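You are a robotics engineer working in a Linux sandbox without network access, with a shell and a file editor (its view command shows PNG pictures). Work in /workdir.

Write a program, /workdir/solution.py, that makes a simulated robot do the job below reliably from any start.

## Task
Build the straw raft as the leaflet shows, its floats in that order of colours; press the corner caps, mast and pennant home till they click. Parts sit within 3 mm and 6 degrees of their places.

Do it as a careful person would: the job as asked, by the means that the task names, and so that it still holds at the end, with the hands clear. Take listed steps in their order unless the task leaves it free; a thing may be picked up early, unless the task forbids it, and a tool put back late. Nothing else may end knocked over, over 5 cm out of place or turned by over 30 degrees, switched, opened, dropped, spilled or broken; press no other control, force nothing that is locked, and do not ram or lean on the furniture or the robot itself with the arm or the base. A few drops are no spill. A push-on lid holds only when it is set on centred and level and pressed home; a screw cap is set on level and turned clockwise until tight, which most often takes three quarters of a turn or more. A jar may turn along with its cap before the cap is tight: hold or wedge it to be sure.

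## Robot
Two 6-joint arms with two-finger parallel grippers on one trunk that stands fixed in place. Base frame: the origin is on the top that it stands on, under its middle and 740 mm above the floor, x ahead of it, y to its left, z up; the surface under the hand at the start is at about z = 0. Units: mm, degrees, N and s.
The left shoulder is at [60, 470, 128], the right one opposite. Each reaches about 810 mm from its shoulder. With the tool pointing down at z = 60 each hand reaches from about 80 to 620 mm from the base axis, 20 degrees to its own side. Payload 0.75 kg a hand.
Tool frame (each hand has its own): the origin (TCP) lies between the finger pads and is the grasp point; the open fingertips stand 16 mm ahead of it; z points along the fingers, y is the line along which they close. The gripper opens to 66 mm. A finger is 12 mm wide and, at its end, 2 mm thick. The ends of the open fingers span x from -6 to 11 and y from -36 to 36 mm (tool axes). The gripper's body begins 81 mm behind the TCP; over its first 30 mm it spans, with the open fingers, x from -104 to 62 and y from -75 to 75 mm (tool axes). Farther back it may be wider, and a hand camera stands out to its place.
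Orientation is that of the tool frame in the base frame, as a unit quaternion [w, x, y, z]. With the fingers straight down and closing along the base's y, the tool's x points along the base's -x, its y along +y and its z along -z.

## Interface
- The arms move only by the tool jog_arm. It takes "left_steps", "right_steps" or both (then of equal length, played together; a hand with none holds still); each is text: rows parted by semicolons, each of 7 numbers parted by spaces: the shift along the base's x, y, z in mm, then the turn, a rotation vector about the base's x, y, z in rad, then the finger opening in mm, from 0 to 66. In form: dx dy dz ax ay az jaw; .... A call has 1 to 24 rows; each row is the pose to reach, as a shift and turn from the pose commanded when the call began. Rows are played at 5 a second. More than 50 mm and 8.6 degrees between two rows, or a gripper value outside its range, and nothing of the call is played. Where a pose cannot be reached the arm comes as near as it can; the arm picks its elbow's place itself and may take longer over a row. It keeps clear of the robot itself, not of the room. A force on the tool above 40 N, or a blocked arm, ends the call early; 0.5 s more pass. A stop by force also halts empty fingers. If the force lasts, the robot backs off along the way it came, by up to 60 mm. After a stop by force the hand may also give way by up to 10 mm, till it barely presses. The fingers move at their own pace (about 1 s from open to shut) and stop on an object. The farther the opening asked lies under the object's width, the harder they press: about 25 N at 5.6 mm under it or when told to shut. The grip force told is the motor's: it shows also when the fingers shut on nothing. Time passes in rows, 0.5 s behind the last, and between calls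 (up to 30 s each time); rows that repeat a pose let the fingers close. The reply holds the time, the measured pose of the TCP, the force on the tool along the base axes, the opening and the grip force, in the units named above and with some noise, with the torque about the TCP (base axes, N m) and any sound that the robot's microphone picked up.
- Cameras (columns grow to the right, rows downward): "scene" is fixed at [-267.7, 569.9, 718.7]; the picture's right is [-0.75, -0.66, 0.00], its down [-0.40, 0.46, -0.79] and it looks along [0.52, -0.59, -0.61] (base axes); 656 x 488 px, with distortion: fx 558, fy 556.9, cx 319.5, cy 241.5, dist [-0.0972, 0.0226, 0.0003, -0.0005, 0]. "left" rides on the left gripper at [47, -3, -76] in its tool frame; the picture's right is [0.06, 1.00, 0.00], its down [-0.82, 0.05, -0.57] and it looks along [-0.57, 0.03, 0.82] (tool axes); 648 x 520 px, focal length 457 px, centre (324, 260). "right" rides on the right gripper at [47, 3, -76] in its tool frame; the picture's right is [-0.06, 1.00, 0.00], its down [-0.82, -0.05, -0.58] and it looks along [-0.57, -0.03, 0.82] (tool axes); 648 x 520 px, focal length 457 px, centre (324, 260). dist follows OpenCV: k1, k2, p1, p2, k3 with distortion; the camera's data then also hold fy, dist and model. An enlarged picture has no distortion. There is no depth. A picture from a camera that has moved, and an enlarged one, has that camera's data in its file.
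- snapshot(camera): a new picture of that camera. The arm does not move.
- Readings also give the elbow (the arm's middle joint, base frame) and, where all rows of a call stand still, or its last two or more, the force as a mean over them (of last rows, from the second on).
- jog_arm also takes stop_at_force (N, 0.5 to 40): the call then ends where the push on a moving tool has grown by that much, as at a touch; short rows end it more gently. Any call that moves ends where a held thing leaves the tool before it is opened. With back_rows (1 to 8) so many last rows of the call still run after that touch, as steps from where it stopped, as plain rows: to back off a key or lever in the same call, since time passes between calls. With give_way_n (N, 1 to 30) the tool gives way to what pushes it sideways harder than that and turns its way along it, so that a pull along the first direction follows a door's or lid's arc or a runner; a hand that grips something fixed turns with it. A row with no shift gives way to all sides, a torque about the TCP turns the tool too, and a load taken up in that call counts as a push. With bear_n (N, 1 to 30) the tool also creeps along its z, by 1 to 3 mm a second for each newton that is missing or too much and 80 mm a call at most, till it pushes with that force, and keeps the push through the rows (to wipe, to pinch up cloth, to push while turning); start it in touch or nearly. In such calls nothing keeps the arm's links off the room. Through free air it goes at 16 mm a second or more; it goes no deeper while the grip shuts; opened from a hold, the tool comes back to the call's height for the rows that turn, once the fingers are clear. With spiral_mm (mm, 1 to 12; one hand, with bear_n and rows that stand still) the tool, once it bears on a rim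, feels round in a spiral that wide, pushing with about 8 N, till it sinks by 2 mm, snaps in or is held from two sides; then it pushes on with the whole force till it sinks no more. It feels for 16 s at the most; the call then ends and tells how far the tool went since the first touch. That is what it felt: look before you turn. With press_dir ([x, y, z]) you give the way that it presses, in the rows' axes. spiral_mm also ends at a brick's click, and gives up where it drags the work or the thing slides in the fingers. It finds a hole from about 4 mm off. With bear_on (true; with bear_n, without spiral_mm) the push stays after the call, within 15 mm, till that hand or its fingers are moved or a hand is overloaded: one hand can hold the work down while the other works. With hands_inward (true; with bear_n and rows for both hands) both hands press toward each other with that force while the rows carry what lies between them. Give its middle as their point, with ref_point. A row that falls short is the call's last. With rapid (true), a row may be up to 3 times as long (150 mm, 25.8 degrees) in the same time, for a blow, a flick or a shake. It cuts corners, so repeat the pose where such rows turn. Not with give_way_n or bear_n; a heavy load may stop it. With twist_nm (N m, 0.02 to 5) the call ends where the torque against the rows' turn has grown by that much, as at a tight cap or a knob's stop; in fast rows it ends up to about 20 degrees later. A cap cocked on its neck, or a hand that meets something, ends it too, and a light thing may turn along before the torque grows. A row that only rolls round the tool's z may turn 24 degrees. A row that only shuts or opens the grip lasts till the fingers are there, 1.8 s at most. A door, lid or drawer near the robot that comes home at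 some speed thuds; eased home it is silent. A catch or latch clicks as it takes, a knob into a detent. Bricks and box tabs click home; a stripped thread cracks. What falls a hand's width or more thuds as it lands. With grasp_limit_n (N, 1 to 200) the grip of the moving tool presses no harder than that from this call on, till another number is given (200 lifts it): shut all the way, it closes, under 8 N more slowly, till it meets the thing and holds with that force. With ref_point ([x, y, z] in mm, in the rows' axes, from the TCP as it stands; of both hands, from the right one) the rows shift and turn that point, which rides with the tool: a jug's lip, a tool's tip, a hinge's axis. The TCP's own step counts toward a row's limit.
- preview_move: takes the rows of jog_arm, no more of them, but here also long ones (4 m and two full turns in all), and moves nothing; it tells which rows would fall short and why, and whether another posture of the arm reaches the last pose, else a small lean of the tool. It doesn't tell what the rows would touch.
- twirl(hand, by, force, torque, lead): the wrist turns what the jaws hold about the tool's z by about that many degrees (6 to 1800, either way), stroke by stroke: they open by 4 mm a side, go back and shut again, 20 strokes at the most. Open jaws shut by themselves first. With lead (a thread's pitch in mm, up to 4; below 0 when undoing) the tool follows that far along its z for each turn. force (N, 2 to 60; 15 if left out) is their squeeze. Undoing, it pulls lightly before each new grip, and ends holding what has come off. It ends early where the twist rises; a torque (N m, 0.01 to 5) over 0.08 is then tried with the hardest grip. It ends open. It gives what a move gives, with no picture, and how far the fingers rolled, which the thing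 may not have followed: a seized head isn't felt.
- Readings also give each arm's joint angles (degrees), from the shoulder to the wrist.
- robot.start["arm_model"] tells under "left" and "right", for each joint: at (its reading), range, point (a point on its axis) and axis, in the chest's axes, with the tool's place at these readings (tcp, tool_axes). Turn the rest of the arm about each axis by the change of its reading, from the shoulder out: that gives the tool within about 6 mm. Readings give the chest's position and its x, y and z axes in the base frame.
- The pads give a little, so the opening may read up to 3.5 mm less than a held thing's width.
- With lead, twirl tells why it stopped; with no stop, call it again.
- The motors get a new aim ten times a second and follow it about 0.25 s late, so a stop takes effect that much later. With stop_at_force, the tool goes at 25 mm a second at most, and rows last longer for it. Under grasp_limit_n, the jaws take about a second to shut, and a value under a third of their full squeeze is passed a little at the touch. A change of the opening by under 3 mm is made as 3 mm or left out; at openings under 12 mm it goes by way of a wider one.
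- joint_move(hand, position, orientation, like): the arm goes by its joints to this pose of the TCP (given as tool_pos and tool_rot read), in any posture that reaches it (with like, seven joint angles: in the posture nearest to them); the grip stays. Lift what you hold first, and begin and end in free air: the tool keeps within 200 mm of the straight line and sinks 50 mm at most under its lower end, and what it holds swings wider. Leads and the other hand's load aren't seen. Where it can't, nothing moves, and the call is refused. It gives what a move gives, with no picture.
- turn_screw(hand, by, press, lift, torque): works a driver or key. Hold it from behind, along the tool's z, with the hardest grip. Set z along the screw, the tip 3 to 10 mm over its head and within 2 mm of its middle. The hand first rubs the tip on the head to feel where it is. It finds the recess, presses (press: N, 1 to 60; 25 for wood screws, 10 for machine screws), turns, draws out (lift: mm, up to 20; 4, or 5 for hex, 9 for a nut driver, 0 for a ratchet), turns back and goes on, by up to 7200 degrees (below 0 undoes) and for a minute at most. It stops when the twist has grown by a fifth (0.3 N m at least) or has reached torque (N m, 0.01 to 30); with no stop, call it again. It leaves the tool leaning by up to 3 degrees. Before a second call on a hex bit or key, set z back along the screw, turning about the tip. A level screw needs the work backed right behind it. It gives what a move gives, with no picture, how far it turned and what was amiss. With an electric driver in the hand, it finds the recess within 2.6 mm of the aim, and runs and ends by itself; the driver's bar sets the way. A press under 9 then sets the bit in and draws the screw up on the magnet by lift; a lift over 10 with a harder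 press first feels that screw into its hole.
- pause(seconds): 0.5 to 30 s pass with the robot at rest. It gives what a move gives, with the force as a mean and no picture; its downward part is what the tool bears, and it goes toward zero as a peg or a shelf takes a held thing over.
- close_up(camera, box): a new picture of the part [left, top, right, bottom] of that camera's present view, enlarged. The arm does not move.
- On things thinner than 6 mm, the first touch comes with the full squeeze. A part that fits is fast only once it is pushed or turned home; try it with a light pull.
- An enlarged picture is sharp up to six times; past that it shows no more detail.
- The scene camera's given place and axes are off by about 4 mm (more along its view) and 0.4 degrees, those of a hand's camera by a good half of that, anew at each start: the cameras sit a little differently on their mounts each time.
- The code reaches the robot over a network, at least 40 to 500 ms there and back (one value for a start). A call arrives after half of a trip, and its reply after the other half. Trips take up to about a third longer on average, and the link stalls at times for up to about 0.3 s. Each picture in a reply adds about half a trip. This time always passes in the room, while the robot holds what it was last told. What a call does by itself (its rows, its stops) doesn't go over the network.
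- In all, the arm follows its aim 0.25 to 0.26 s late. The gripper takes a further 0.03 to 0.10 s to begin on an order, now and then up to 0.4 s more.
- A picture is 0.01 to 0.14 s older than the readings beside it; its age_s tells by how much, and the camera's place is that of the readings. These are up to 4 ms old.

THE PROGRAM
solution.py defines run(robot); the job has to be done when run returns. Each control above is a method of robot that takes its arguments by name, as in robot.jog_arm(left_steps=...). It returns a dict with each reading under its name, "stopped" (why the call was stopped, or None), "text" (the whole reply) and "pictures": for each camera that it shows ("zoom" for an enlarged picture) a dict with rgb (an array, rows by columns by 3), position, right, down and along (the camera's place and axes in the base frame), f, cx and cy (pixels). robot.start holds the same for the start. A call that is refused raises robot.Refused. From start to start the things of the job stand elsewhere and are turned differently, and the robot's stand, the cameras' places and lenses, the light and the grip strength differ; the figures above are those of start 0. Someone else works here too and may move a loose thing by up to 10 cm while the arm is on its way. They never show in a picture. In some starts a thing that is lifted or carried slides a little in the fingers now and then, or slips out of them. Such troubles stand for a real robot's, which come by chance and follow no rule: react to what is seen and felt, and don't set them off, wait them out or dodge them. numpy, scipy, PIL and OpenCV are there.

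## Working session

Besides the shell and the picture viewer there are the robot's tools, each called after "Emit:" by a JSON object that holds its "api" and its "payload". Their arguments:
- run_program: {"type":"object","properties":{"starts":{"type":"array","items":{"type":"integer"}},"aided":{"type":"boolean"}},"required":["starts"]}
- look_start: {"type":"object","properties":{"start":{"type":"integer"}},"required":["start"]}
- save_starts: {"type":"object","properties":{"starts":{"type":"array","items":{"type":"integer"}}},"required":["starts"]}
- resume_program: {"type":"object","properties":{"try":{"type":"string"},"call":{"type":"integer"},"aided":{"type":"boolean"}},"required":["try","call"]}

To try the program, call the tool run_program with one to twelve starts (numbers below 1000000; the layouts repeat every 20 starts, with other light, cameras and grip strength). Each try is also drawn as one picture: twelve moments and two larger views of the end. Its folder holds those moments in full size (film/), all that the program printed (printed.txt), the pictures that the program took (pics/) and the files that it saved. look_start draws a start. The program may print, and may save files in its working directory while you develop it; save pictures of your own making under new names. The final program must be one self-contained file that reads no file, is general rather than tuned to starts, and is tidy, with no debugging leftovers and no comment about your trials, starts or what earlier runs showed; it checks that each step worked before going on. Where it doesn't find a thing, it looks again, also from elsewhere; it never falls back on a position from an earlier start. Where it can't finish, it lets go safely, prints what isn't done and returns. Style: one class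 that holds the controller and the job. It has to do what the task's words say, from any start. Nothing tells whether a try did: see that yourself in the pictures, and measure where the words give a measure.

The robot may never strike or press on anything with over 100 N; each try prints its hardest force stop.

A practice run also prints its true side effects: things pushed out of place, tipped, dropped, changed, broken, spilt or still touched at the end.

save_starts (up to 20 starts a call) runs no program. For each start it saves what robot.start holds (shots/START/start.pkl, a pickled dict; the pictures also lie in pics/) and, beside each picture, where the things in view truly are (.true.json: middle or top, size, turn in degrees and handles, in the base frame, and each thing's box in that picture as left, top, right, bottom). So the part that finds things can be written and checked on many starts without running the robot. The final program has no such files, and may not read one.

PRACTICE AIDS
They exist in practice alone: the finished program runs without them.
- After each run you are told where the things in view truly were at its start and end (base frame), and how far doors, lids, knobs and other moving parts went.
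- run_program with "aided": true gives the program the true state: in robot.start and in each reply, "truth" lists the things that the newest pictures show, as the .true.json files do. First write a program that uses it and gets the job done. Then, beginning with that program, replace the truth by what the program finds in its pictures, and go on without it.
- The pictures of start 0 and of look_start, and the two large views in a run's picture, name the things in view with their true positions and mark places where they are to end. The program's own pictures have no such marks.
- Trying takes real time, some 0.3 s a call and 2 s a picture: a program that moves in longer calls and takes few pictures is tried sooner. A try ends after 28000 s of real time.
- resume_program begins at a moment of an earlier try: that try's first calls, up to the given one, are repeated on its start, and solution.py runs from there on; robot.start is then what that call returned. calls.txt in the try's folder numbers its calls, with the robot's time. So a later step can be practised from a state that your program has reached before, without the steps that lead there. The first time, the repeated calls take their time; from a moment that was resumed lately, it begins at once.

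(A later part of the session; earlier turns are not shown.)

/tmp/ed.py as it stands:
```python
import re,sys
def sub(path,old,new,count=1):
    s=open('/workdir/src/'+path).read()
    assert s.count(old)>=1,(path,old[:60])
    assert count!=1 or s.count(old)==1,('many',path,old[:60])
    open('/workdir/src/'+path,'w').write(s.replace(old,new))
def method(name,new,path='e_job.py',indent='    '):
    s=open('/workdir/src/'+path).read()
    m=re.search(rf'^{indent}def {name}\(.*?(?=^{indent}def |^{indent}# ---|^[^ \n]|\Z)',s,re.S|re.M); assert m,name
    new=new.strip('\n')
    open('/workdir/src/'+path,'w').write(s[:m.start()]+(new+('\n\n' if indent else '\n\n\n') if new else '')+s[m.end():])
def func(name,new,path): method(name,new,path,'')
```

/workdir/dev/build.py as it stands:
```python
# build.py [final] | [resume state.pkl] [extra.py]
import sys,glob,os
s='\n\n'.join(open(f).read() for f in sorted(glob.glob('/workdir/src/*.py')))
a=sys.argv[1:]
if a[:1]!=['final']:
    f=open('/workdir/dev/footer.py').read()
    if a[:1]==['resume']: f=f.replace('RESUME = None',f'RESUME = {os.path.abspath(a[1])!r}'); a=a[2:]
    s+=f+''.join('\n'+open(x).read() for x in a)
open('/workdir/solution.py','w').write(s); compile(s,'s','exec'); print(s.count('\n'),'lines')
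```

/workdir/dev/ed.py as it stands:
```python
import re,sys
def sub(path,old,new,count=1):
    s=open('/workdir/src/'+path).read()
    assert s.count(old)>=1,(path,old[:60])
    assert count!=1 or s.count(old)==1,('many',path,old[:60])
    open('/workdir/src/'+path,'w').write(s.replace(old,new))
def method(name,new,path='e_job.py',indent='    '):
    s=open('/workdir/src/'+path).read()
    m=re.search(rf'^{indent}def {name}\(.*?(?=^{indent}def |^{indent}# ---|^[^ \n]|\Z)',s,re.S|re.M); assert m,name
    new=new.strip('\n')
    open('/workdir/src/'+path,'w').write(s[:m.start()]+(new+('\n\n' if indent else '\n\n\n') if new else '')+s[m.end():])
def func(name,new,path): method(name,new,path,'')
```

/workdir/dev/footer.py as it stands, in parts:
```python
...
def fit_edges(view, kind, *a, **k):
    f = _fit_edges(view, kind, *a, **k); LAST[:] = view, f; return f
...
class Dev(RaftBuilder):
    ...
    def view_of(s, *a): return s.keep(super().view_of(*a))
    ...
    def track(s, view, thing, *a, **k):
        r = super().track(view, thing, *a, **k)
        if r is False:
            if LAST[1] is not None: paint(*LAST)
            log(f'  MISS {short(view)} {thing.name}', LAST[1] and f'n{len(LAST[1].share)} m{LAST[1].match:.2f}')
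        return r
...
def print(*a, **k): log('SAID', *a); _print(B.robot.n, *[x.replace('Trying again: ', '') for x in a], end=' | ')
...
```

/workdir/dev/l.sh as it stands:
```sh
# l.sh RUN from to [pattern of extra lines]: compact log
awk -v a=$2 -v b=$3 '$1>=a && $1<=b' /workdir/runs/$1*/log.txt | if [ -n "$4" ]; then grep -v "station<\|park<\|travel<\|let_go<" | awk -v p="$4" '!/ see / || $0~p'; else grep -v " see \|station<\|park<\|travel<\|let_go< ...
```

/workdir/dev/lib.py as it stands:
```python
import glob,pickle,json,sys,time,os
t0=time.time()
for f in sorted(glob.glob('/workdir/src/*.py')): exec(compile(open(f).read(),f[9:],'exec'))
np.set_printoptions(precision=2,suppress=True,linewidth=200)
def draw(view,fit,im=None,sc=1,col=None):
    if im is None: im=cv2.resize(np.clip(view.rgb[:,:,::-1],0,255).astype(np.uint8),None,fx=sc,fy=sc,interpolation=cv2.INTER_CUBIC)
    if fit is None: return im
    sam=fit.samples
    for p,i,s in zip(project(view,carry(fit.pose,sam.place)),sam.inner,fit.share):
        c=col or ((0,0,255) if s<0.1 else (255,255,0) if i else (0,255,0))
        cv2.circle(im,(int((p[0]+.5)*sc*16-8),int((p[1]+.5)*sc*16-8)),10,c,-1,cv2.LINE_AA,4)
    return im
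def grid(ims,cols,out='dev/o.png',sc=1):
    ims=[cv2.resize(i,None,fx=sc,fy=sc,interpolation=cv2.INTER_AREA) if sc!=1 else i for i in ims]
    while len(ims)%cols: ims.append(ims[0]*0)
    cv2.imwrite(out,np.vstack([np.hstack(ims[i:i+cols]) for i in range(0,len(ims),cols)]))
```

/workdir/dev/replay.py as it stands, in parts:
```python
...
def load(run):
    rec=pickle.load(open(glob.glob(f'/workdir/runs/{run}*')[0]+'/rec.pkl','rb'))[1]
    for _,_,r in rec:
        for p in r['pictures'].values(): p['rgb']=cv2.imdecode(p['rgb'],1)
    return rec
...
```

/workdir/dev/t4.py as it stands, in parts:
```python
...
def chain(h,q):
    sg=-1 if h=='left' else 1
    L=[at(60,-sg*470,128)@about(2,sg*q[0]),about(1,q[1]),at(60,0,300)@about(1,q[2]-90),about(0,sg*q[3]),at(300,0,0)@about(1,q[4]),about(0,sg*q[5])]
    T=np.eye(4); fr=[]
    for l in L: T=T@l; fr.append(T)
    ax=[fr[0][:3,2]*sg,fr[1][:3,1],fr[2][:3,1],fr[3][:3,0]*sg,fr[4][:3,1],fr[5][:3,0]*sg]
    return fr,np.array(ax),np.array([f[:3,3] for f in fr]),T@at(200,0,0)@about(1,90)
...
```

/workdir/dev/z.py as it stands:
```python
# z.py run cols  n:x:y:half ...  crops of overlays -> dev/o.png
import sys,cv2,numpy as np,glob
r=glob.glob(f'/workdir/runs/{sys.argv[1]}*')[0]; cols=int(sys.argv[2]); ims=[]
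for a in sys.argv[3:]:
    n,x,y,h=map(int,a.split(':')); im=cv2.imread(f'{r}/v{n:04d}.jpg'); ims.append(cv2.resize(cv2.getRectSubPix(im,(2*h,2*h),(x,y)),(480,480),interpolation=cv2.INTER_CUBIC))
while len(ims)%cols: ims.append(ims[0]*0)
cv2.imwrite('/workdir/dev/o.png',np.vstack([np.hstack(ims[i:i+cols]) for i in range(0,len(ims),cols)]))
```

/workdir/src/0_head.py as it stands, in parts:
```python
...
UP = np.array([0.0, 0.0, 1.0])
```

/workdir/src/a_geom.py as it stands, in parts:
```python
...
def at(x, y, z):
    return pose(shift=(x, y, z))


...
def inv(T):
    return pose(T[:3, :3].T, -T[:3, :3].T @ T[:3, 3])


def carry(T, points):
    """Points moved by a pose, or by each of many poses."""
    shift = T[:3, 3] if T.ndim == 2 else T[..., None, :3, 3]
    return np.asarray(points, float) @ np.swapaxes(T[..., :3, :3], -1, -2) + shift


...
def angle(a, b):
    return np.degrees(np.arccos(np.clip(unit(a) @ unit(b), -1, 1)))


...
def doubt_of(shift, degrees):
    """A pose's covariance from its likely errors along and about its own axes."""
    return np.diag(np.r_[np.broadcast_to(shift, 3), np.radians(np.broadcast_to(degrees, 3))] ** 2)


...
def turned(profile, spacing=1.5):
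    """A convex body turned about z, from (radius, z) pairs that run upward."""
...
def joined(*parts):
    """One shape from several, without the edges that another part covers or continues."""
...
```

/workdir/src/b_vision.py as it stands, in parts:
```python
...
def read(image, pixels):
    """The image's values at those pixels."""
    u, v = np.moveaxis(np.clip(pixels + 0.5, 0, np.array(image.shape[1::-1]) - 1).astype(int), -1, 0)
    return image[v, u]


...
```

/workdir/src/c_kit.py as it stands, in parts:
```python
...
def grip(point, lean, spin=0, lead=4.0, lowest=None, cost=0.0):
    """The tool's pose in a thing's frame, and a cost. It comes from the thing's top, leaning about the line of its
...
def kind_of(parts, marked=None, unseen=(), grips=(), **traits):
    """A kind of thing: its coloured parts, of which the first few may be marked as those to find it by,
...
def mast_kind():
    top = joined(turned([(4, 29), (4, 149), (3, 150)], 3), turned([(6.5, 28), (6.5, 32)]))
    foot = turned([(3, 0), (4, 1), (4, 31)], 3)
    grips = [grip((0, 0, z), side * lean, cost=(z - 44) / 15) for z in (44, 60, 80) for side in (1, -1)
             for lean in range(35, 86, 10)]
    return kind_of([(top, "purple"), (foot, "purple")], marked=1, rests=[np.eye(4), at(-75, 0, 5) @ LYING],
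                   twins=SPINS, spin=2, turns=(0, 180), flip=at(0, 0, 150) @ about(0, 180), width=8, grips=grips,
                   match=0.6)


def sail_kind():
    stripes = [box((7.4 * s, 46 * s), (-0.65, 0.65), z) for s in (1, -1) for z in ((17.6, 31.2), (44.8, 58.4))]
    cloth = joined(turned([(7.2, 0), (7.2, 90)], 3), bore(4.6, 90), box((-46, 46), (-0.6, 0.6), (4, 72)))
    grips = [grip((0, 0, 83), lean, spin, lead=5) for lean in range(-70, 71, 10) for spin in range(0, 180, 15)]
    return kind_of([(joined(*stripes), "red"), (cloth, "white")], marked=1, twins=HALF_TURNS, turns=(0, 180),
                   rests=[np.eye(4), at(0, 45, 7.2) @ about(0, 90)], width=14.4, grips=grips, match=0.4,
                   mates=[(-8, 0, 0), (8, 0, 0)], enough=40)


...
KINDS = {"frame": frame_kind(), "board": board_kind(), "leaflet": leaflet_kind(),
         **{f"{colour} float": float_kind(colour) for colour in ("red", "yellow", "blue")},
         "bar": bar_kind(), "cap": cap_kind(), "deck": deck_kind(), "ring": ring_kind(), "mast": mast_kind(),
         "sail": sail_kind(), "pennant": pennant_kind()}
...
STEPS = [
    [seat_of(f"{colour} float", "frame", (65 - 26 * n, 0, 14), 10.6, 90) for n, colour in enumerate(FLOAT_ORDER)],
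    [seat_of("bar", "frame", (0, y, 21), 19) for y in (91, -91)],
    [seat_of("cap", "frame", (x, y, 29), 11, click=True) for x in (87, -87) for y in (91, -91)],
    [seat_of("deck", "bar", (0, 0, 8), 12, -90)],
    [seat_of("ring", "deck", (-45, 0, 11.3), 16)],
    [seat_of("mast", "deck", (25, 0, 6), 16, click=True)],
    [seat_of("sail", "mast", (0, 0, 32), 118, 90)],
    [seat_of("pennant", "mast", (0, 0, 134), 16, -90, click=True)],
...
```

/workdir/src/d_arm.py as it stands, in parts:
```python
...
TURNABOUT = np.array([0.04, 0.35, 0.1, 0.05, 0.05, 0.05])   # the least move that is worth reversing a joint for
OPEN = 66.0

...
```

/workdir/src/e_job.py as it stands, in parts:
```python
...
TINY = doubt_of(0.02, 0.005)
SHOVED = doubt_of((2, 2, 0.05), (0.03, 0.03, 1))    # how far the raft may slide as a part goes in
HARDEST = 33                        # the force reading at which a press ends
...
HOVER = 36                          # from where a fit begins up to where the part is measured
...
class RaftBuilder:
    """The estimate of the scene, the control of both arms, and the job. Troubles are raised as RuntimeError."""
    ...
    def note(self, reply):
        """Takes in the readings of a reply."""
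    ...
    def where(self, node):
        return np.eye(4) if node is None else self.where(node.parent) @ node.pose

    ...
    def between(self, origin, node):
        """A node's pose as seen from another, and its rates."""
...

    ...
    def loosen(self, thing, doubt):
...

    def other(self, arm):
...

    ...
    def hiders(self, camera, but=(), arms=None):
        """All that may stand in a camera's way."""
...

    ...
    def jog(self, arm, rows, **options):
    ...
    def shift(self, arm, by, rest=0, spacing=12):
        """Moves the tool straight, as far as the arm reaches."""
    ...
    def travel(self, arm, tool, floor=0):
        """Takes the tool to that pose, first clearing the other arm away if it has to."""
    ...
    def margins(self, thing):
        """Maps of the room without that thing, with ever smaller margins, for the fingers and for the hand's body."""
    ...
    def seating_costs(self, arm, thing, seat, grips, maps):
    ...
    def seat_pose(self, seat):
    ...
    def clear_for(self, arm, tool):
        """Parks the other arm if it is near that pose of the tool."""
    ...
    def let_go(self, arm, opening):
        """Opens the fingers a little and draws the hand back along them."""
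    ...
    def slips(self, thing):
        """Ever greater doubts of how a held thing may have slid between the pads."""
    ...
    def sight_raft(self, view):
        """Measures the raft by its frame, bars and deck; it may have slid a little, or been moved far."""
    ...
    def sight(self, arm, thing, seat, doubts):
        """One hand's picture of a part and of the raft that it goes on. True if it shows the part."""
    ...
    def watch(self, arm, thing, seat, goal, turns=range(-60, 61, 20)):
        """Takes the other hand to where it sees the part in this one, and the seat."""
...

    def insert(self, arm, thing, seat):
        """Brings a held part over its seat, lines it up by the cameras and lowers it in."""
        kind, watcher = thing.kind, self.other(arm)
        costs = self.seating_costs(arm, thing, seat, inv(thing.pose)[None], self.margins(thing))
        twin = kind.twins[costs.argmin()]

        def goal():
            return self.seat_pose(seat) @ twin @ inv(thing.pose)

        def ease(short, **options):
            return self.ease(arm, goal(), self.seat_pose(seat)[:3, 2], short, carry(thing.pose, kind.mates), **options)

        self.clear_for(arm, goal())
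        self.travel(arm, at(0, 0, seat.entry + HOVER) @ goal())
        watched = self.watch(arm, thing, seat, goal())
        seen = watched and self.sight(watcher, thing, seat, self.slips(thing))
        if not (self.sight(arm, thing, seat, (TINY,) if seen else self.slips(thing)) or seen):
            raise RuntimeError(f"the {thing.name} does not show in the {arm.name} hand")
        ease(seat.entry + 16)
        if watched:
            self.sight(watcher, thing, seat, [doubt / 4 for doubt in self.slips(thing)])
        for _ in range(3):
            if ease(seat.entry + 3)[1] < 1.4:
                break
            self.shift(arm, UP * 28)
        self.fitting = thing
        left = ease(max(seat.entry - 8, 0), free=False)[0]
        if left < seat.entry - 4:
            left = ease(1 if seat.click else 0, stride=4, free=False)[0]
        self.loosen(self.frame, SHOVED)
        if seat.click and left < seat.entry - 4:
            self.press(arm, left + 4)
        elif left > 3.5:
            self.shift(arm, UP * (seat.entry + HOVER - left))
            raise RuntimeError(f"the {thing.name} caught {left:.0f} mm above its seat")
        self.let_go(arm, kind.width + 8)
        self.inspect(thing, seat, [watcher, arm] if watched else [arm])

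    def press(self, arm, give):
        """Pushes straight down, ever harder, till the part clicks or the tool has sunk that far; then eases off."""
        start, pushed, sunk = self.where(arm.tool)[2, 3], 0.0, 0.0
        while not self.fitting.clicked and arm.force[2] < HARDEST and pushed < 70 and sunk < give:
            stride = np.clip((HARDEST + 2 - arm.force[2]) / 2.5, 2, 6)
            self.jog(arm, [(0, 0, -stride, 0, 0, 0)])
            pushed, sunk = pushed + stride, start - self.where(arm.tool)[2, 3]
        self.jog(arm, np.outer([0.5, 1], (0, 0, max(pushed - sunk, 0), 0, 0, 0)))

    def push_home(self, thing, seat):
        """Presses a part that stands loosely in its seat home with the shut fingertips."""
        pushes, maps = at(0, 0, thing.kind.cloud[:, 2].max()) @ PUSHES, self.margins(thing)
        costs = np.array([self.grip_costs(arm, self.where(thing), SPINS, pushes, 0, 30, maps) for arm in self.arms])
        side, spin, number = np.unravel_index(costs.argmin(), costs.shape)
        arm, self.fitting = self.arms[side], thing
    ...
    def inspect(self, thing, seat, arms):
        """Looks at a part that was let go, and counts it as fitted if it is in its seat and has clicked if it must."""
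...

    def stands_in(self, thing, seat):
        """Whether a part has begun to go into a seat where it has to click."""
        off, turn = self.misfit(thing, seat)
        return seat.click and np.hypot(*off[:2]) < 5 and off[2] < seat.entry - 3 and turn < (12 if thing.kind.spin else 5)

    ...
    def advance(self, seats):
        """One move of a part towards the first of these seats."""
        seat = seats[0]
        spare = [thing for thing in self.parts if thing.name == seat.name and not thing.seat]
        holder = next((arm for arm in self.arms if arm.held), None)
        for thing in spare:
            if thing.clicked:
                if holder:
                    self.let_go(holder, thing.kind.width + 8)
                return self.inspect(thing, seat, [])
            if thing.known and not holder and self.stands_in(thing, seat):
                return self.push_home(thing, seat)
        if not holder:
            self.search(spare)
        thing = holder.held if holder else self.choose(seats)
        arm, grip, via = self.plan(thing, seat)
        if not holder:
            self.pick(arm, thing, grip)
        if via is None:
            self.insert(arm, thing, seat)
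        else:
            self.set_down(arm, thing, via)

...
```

View /workdir/dev/o.png

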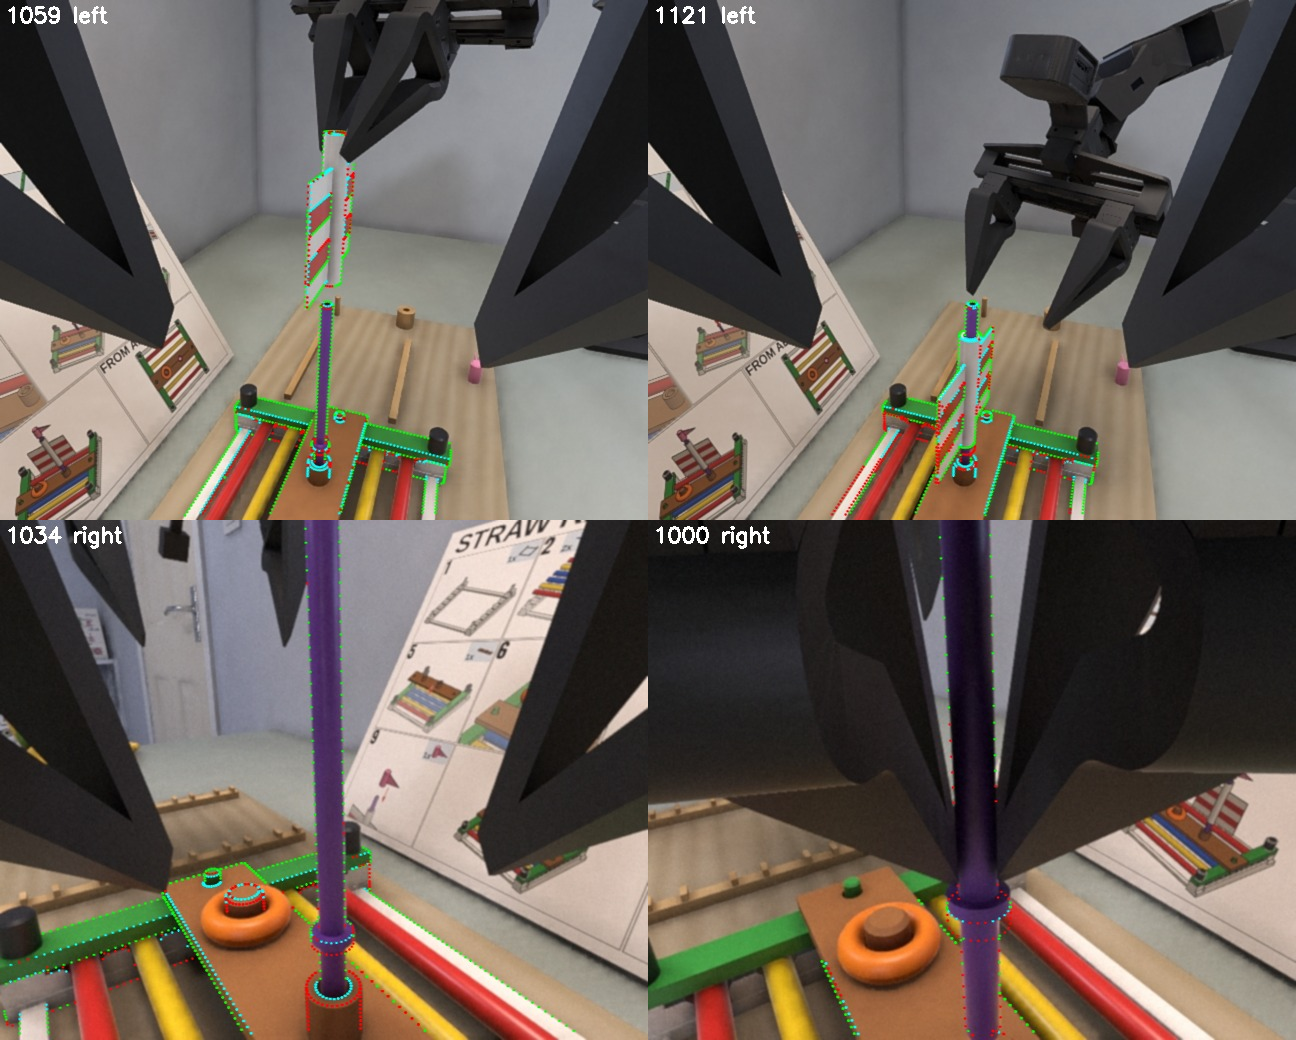

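```bash
cd /workdir && cat > dev/st.py <<'EOF'
# exec this: b=state(run,call) ; v=view(b,run,call) with the readings of that moment
exec(open('/workdir/dev/lib.py').read())
SHARED = list(KINDS.values()) + [s for ss in STEPS for s in ss]
class _U(pickle.Unpickler):
    def persistent_load(self, i): return SHARED[i]
def rdir(run): return glob.glob(f'/workdir/runs/{run}*')[0]
_recs={}
def rec(run,n):
    if run not in _recs: _recs[run]=pickle.load(open(rdir(run)+'/rec.pkl','rb'))
    R,r=_recs[run]; return r[n-(int(R[-8:-4]) if R else 0)]
def state(run,n):
    b=RaftBuilder.__new__(RaftBuilder); b.fitting=None; b.__dict__.update(_U(open(f'{rdir(run)}/s{n:04d}.pkl','rb')).load()); return b
def view(b,run,n):
    m=n
    while 'left_tool_pos' not in rec(run,m)[2]: m-=1
    b.note(rec(run,m)[2]); name,k,r=rec(run,n); arm=b.arms[k['camera']=='right']; p=dict(r['pictures'][arm.name]); p['rgb']=cv2.imdecode(p['rgb'],1)
    return b.view_of(arm,p)
def thing(b,name,i=0): return [t for t in b.things if t.name==name][i]
EOF
cat > /tmp/t.py <<'EOF'
exec(open('/workdir/dev/st.py').read())
b=state('017',1084); m=thing(b,'mast')
for n in (1086,1089):
  v=view(b,'017',n); b.sight_raft(v); b.track(v,m,(doubt_of(.5,.5),))
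  out=[]
  for z0,z1 in product(range(29,35),range(33,39)):
    if z1-z0<2: continue
    k=kind_of([(joined(turned([(4,z0+1),(4,149),(3,150)],3),turned([(6.5,z0),(6.5,z1)])),"purple"),(turned([(3,0),(4,1),(4,z1-1)],3),"purple")],spin=2)
    f=fit_edges(v,k,b.between(v.arm.camera,m)[0],doubt_of(.3,.2),b.hiders(b.where(v.arm.camera),[m,thing(b,'sail')])); out.append((round(f.share.sum()-.3*len(f.share),1),z0,z1))
  print(sorted(out)[::-1][:6])
b=state('017',1034); m=thing(b,'mast'); v=view(b,'017',1034); b.track(v,m,(doubt_of(.5,.5),)); out=[]
for z0,z1 in product(range(29,35),range(33,39)):
    if z1-z0<2: continue
    k=kind_of([(joined(turned([(4,z0+1),(4,149),(3,150)],3),turned([(6.5,z0),(6.5,z1)])),"purple"),(turned([(3,0),(4,1),(4,z1-1)],3),"purple")],spin=2)
    f=fit_edges(v,k,b.between(v.arm.camera,m)[0],doubt_of(.1,.2),b.hiders(b.where(v.arm.camera),[m])); out.append((round(f.share.sum()-.3*len(f.share),1),z0,z1))
print(sorted(out)[::-1][:6])
EOF
python3 /tmp/t.py | sed 's/np.float64//g'; python3 dev/z.py 017 3 1034:333:425:50 1000:330:385:60 1059:320:450:30
```

```text
[((39.6), 32, 35), ((37.7), 33, 35), ((35.1), 32, 34), ((34.7), 31, 35), ((33.6), 32, 36), ((33.6), 31, 34)]
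[((38.2), 32, 35), ((36.8), 32, 34), ((36.3), 31, 34), ((35.7), 33, 35), ((34.5), 31, 35), ((33.1), 32, 36)]
[((26.5), 29, 34), ((26.5), 29, 33), ((23.8), 29, 35), ((23.1), 29, 36), ((23.0), 29, 38), ((22.5), 30, 33)]
```

View /workdir/dev/o.png

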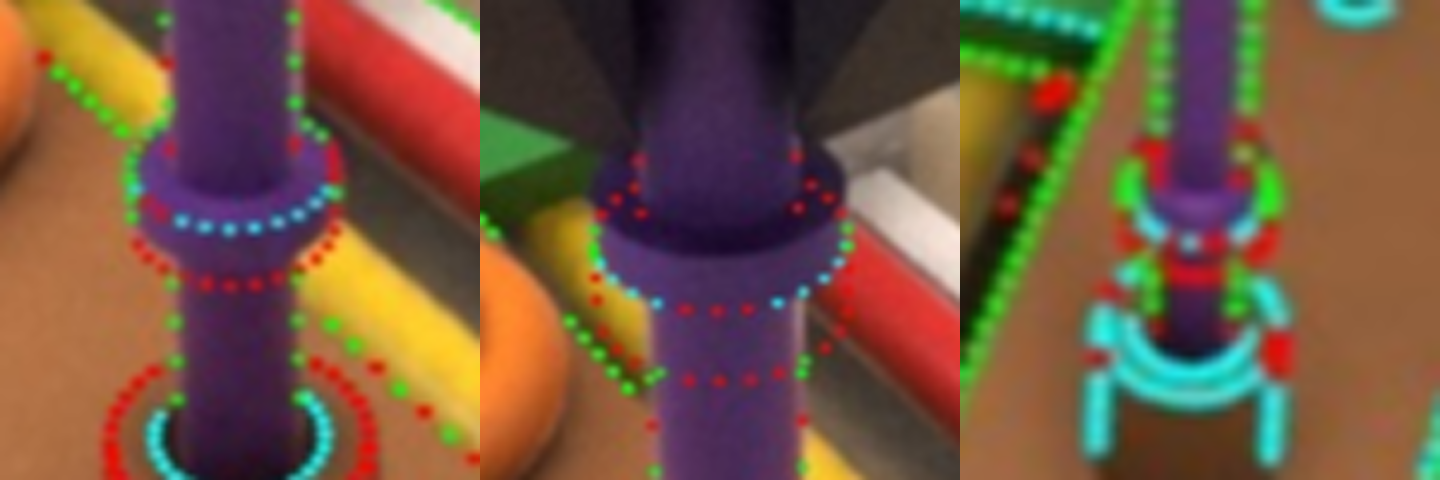

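```bash
cd /workdir && cat > /tmp/e1.py <<'EOF'
exec(open('/workdir/dev/ed.py').read())
E='e_job.py';K='c_kit.py'
sub(K,'turned([(4, 29), (4, 149), (3, 150)], 3), turned([(6.5, 28), (6.5, 32)])','turned([(4, 33), (4, 149), (3, 150)], 3), turned([(6.5, 32), (6.5, 35)])')
sub(K,'(4, 1), (4, 31)], 3)','(4, 1), (4, 34)], 3)')
sub(K,'(0, 0, 32), 118, 90)','(0, 0, 35.2), 115, 90)')
sub(K,'grip((0, 0, 83), lean, spin, lead=5)','grip((0, 0, 84), lean, spin)')
sub(K,'(-45, 0, 11.3), 16)','(-45, 0, 11.6), 16)')
sub('d_arm.py','OPEN = 66.0','STIFFNESS = np.array([1.0, 4.0, 5.5, 2.7, 2.7, 2.7])        # N m per degree\nOPEN = 66.0')
method('press','''
    def press(self, arm, give):
        """Pushes down ever harder till the part clicks or the tool has sunk that far; then eases off. The command
        goes the way that the soft joints would yield, so that the tool does not creep sideways."""
        tool = self.where(arm.tool)
        rates = tool[:3, :3] @ arm.chain.rates[:3]
        way = rates @ (rates[2] / STIFFNESS)
        way, pushed, sunk = np.r_[way / way[2], 0, 0, 0], 0.0, 0.0
        while not self.fitting.clicked and arm.force[2] < HARDEST and pushed < 70 and sunk < give:
            stride = np.clip((HARDEST + 2 - arm.force[2]) / 2.5, 2, 5)
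            self.jog(arm, [-stride * way])
            pushed, sunk = pushed + stride, tool[2, 3] - self.where(arm.tool)[2, 3]
        self.jog(arm, np.outer([0.5, 1], max(pushed - sunk, 0) * way))
''')
method('insert','''
    def insert(self, arm, thing, seat):
        """Brings a held part over its seat, lines it up by the cameras and lowers it in."""
        kind, watcher, begun = thing.kind, self.other(arm), self.has_begun(thing, seat)
        costs = self.seating_costs(arm, thing, seat, inv(thing.pose)[None], self.margins(thing))
        twin = self.nearest_twin(thing, seat) if begun else kind.twins[costs.argmin()]

        def goal():
            return self.seat_pose(seat) @ twin @ inv(thing.pose)

        def ease(short, **options):
            return self.ease(arm, goal(), self.seat_pose(seat)[:3, 2], short, carry(thing.pose, kind.mates), **options)

        if not begun:
            self.clear_for(arm, goal())
            self.travel(arm, at(0, 0, seat.entry + HOVER) @ goal())
        watched = self.watch(arm, thing, seat, goal())
        seen = watched and self.sight(watcher, thing, seat, self.slips(thing))
        if not (self.sight(arm, thing, seat, (TINY,) if seen else self.slips(thing)) or seen):
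            raise RuntimeError(f"the {thing.name} does not show in the {arm.name} hand")
        if not begun:
            ease(seat.entry + 16)
            if watched:
                self.sight(watcher, thing, seat, [doubt / 4 for doubt in self.slips(thing)])
            for last_try in (False, False, True):
                if ease(seat.entry + 3)[1] < 1.4 or last_try:
                    break
                self.shift(arm, UP * 24)
        self.fitting = thing
        left = ease(max(seat.entry - 8, 2), free=False)[0]
        if left < seat.entry - 4:
            left = ease(2, stride=3, free=begun)[0]
        self.loosen(self.frame, SHOVED)
        if seat.click and left < seat.entry - 4:
            self.press(arm, left + 4)
        elif left > 4:
            self.shift(arm, UP * (seat.entry + HOVER - left))
            raise RuntimeError(f"the {thing.name} caught {left:.0f} mm above its seat")
        self.let_go(arm, kind.width + 8)
        self.inspect(thing, seat, [watcher, arm] if watched else [arm])
''')
method('stands_in','')
method('misfit','''
    def nearest_twin(self, thing, seat):
        off, twins = inv(self.seat_pose(seat)) @ self.where(thing), thing.kind.twins
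        return twins[(twins * off)[:, :3, :3].sum((1, 2)).argmax()]

    def misfit(self, thing, seat):
        """How far a thing is from a seat: the shift in the seat's axes, and the angle."""
        off, twin = inv(self.seat_pose(seat)) @ self.where(thing), self.nearest_twin(thing, seat)
        axes = range(3) if thing.kind.spin is None else [thing.kind.spin]
        return off[:3, 3], max(angle(off[:3, axis], twin[:3, axis]) for axis in axes)

    def has_begun(self, thing, seat):
        """Whether a part has begun to go into its seat."""
        off = inv(self.seat_pose(seat)) @ self.where(thing)
        return np.hypot(*off[:2, 3]) < 5 and off[2, 3] < seat.entry - 3 and angle(off[:3, 2], UP) < 12
''')
sub(E,'''            if thing.known and not holder and self.stands_in(thing, seat):
                return self.push_home(thing, seat)
''','''            if seat.click and thing.known and not holder and self.has_begun(thing, seat):
                if thing.kind.spin or self.misfit(thing, seat)[1] < 5:
                    return self.push_home(thing, seat)
''')
EOF
python3 /tmp/e1.py && python3 dev/build.py resume runs/017_start27/s1034.pkl; head -2 runs/017_start27/calls.txt; wc -l runs/017_start27/calls.txt
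```

```text
1872 lines
1 3.3 s jog_arm
2 5.7 s jog_arm
1428 runs/017_start27/calls.txt
```

Emit:
{"api": "resume_program", "payload": {"try": "runs/017_start27", "call": 1034}}

```text
start 27: the program ran to its end; ended at 1627 s after 104 calls; force stops 0; side effects: none; picture: runs/018_start27/film.png
truly, at the start (base frame, mm): red float middle [295.0, 250.0, 23.0], turned -90.0 degrees; yellow float middle [381.0, 250.0, 23.0], turned -90.0 degrees; blue float middle [252.0, 250.0, 23.0], turned -90.0 degrees; blue float middle [424.0, 250.0, 23.0], turned -90.0 degrees; yellow float middle [467.0, 250.0, 23.0], turned -90.0 degrees; red float middle [338.0, 250.0, 23.0], turned -90.0 degrees; green clamp bar middle [385.0, -155.0, 27.0], turned -90.0 degrees; green clamp bar middle [385.0, -205.0, 27.0], turned -90.0 degrees; brown deck middle [385.0, -268.0, 28.0], turned 0.0 degrees; orange life ring middle [124.0, -36.0, 6.0], turned -42.0 degrees; striped sail middle [435.0, -330.0, 54.0], turned 0.0 degrees; black corner cap middle [349.0, 129.0, 18.0], turned -176.0 degrees; black corner cap middle [196.0, -31.0, 9.0], turned -118.0 degrees; black corner cap middle [182.0, 194.0, 9.0], turned -123.0 degrees; black corner cap middle [254.0, -158.0, 18.0], turned 86.0 degrees; purple mast middle [340.0, -335.0, 84.0], turned -90.0 degrees
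truly, at the end (base frame, mm): red float middle [311.0, 0.0, 23.0], turned -90.0 degrees; yellow float middle [337.0, 0.0, 23.0], turned -90.0 degrees; yellow float middle [415.0, -1.0, 23.0], turned 90.0 degrees; red float middle [441.0, -1.0, 23.0], turned -90.0 degrees; green clamp bar middle [376.0, 89.0, 40.0], turned -90.0 degrees; green clamp bar middle [375.0, -93.0, 40.0], turned -90.0 degrees; brown deck middle [375.0, -3.0, 49.0], turned -91.0 degrees; orange life ring middle [375.0, 42.0, 49.0], turned -72.0 degrees; striped sail middle [375.0, -27.0, 125.0], turned -88.0 degrees; black corner cap middle [463.0, 89.0, 47.0], turned -158.0 degrees; black corner cap middle [462.0, -93.0, 47.0], turned -159.0 degrees; black corner cap middle [289.0, 90.0, 47.0], turned -87.0 degrees; black corner cap middle [288.0, -92.0, 47.0], turned 81.0 degrees; purple mast middle [375.0, -28.0, 119.0], turned -20.0 degrees; pink pennant middle [375.0, -42.0, 194.0], turned -91.0 degrees
1138 The raft is built. | cpu 6
```

```bash
cd /workdir && dev/l.sh 018 1034 1400 "see .* (mast|sail|pennant)" | head -70
```

```text
1034 ADVANCE sail
1037 see r1037 sail n308 m0.87 d[ 0.5 -0.6 -0.2][-0.3 0.1 0.6] sd1.5>[0.1 0.1 0.7][0.1 0.2 0.1]
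1049 ease 0: 54/3.8s0.8 33/2.3 31/1.4 23/1.9 18/0.9 16/0.8 13/0.2 10/0.7 8/0.2 7/0.2 4/0.4 1/0.9 -1/0.2
1051 pick<1034 right sail tcp[ 442 -336 141] lean30 w12.7 f[ 4 0 -5]
1055 see l1055 mast n147 m0.88 d[0. 0.2 0.1][ 0. -0. 0.] sd1.4>[0.3 0.3 0.5][0.2 0.2 0. ]
1055 see l1055 sail n283 m0.62 d[ 0.2 -0. 0.8][-0.3 -0.5 2.4] sd1.7>[0.6 0.4 0.6][0.3 0.4 0.3]
1056 see r1056 sail n74 m0.81 d[-0.1 0.1 -0.4][-0.1 0. 0.1] sd0.6>[0.2 0.1 0.3][0.2 0.3 0.2]
1062 ease 131: 145/2.4s3.5F9 141/0.6F10 139/0.6F10 136/0.7F10 134/0.6F9 133/0.1F9 132/1.6F9
1063 see l1063 mast n147 m0.92 d[-0. 0.1 0. ][ 0. -0. 0.] sd0.5>[0.3 0.3 0.5][0.2 0.2 0. ]
1063 see l1063 sail n284 m0.74 d[-0.1 0.1 -0.1][-0. -0. 0.2] sd0.8>[0.3 0.2 0.3][0.2 0.2 0.2]
1068 ease 118: 132/1.3F9 128/1.3F10 125/0.6F8 123/0.6F9 122/0.8F8 118/1.2F8
1073 ease 107: 118/1.2F8 116/0.4F8 112/0.1F7 110/0.6F8 108/0.1 104/0.5F7
1086 ease 2: 104/0.5F7 79/2.0 55/3.7 41/3.0 33/2.2 28/0.7 24/1.1 20/0.9s0.7 16/0.2 14/0.7s0.7 11/0.5s0.7 8/0.6s0.7 5/1.0s0.7 2/1.4s0.8
1090 MISS l1090 deck n258 m0.45
1090 see l1090 mast n49 m0.90 d[-0.1 0.2 -0. ][-0.1 -0. 0. ] sd0.5>[0.3 0.3 0.5][0.2 0.2 0. ]
1090 see l1090 sail n340 m0.83 d[-0.8 0.5 0. ][-0.5 -1.4 1.8] sd1.7>[0.7 0.4 1. ][0.3 0.4 0.2]
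1091 see r1091 mast n45 m0.88 d[-0.1 0.2 -0. ][-0.1 -0.1 -0. ] sd0.5>[0.2 0.2 0.4][0.1 0.1 0. ]
1091 see r1091 sail n282 m0.85 d[ 0.5 -0.2 -0.5][0.1 0.1 0.1] sd1.0>[0.1 0.1 0.5][0.1 0.1 0.1]
1091 misfit sail [ 0.7 -0.1 1.6] 2.1
1091 insert<1051 right sail sail tcp[343 -46 219] lean32 w66.0 f[-2 -4 -2]
1091 ADVANCE pennant
1094 see r1094 pennant n123 m0.99 d[-0.1 0.2 -0.3][ 0.1 0.6 -0.2] sd0.9>[0.1 0.1 0.6][0.4 0.4 0.2]
1104 ease 0: 62/1.5 45/1.0 31/1.0 22/0.5 17/0.2 14/0.6 12/1.1 10/1.3 7/1.2 3/1.8 0/1.2
1106 pick<1091 right pennant tcp[ 255 -245 79] lean21 w13.0 f[ 1 0 -6]
1109 see l1109 mast n46 m0.96 d[ 0.3 -0.3 0.2][ 0.1 0.1 -0. ] sd0.5>[0.3 0.2 0.4][0.1 0.2 0. ]
1109 see l1109 pennant n83 m0.87 d[-0.1 -0. -0.1][-1.4 0.1 0.5] sd1.4>[0.8 0.3 0.7][0.5 0.6 0.6]
1110 see r1110 pennant n122 m0.92 d[-0.4 -0.1 0.3][ 0.3 0. -0.3] sd0.8>[0.1 0. 0.3][0.2 0.2 0.1]
1111 ease 32: 40/3.9s1.3 40/1.5F8
1112 see l1112 mast n46 m1.00 d[-0.1 -0.2 -0.1][ 0. -0.1 0. ] sd0.4>[0.3 0.2 0.4][0.1 0.2 0. ]
1112 see l1112 pennant n97 m1.00 d[0.1 0.2 0.3][-0.2 -0.1 0.4] sd0.6>[0.5 0.2 0.4][0.3 0.5 0.4]
1119 ease 19: 40/1.6F8 36/0.9 33/0.9F7 31/0.5 27/0.8 23/0.7 21/0.4 19/0.4
1124 ease 8: 19/0.4 16/0.7 14/0.5 13/0.4 11/0.1 8/0.2
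1130 !! heard: snap
1130 ease 2: 8/0.2 5/0.3 5/0.3F8 5/0.5F9 5/0.2F10 5/0.5s0.7F12 4/0.3s1.0F12
1131 press 202.9F12 202.9F12
1135 see l1135 pennant n140 m0.97 d[-0.4 0.4 -0.2][-0.2 -0.8 -0.2] sd1.3>[0.8 0.2 0.9][0.5 0.6 0.4]
1136 see r1136 pennant n123 m0.94 d[ 0. -0.2 0.2][-0.2 -0.2 -0.1] sd0.9>[0.1 0.1 0.3][0.3 0.3 0.1]
1136 insert<1106 right pennant pennant tcp[376 -55 241] lean20 w65.7 f[6 7 5]
1138 SAID The raft is built.
```

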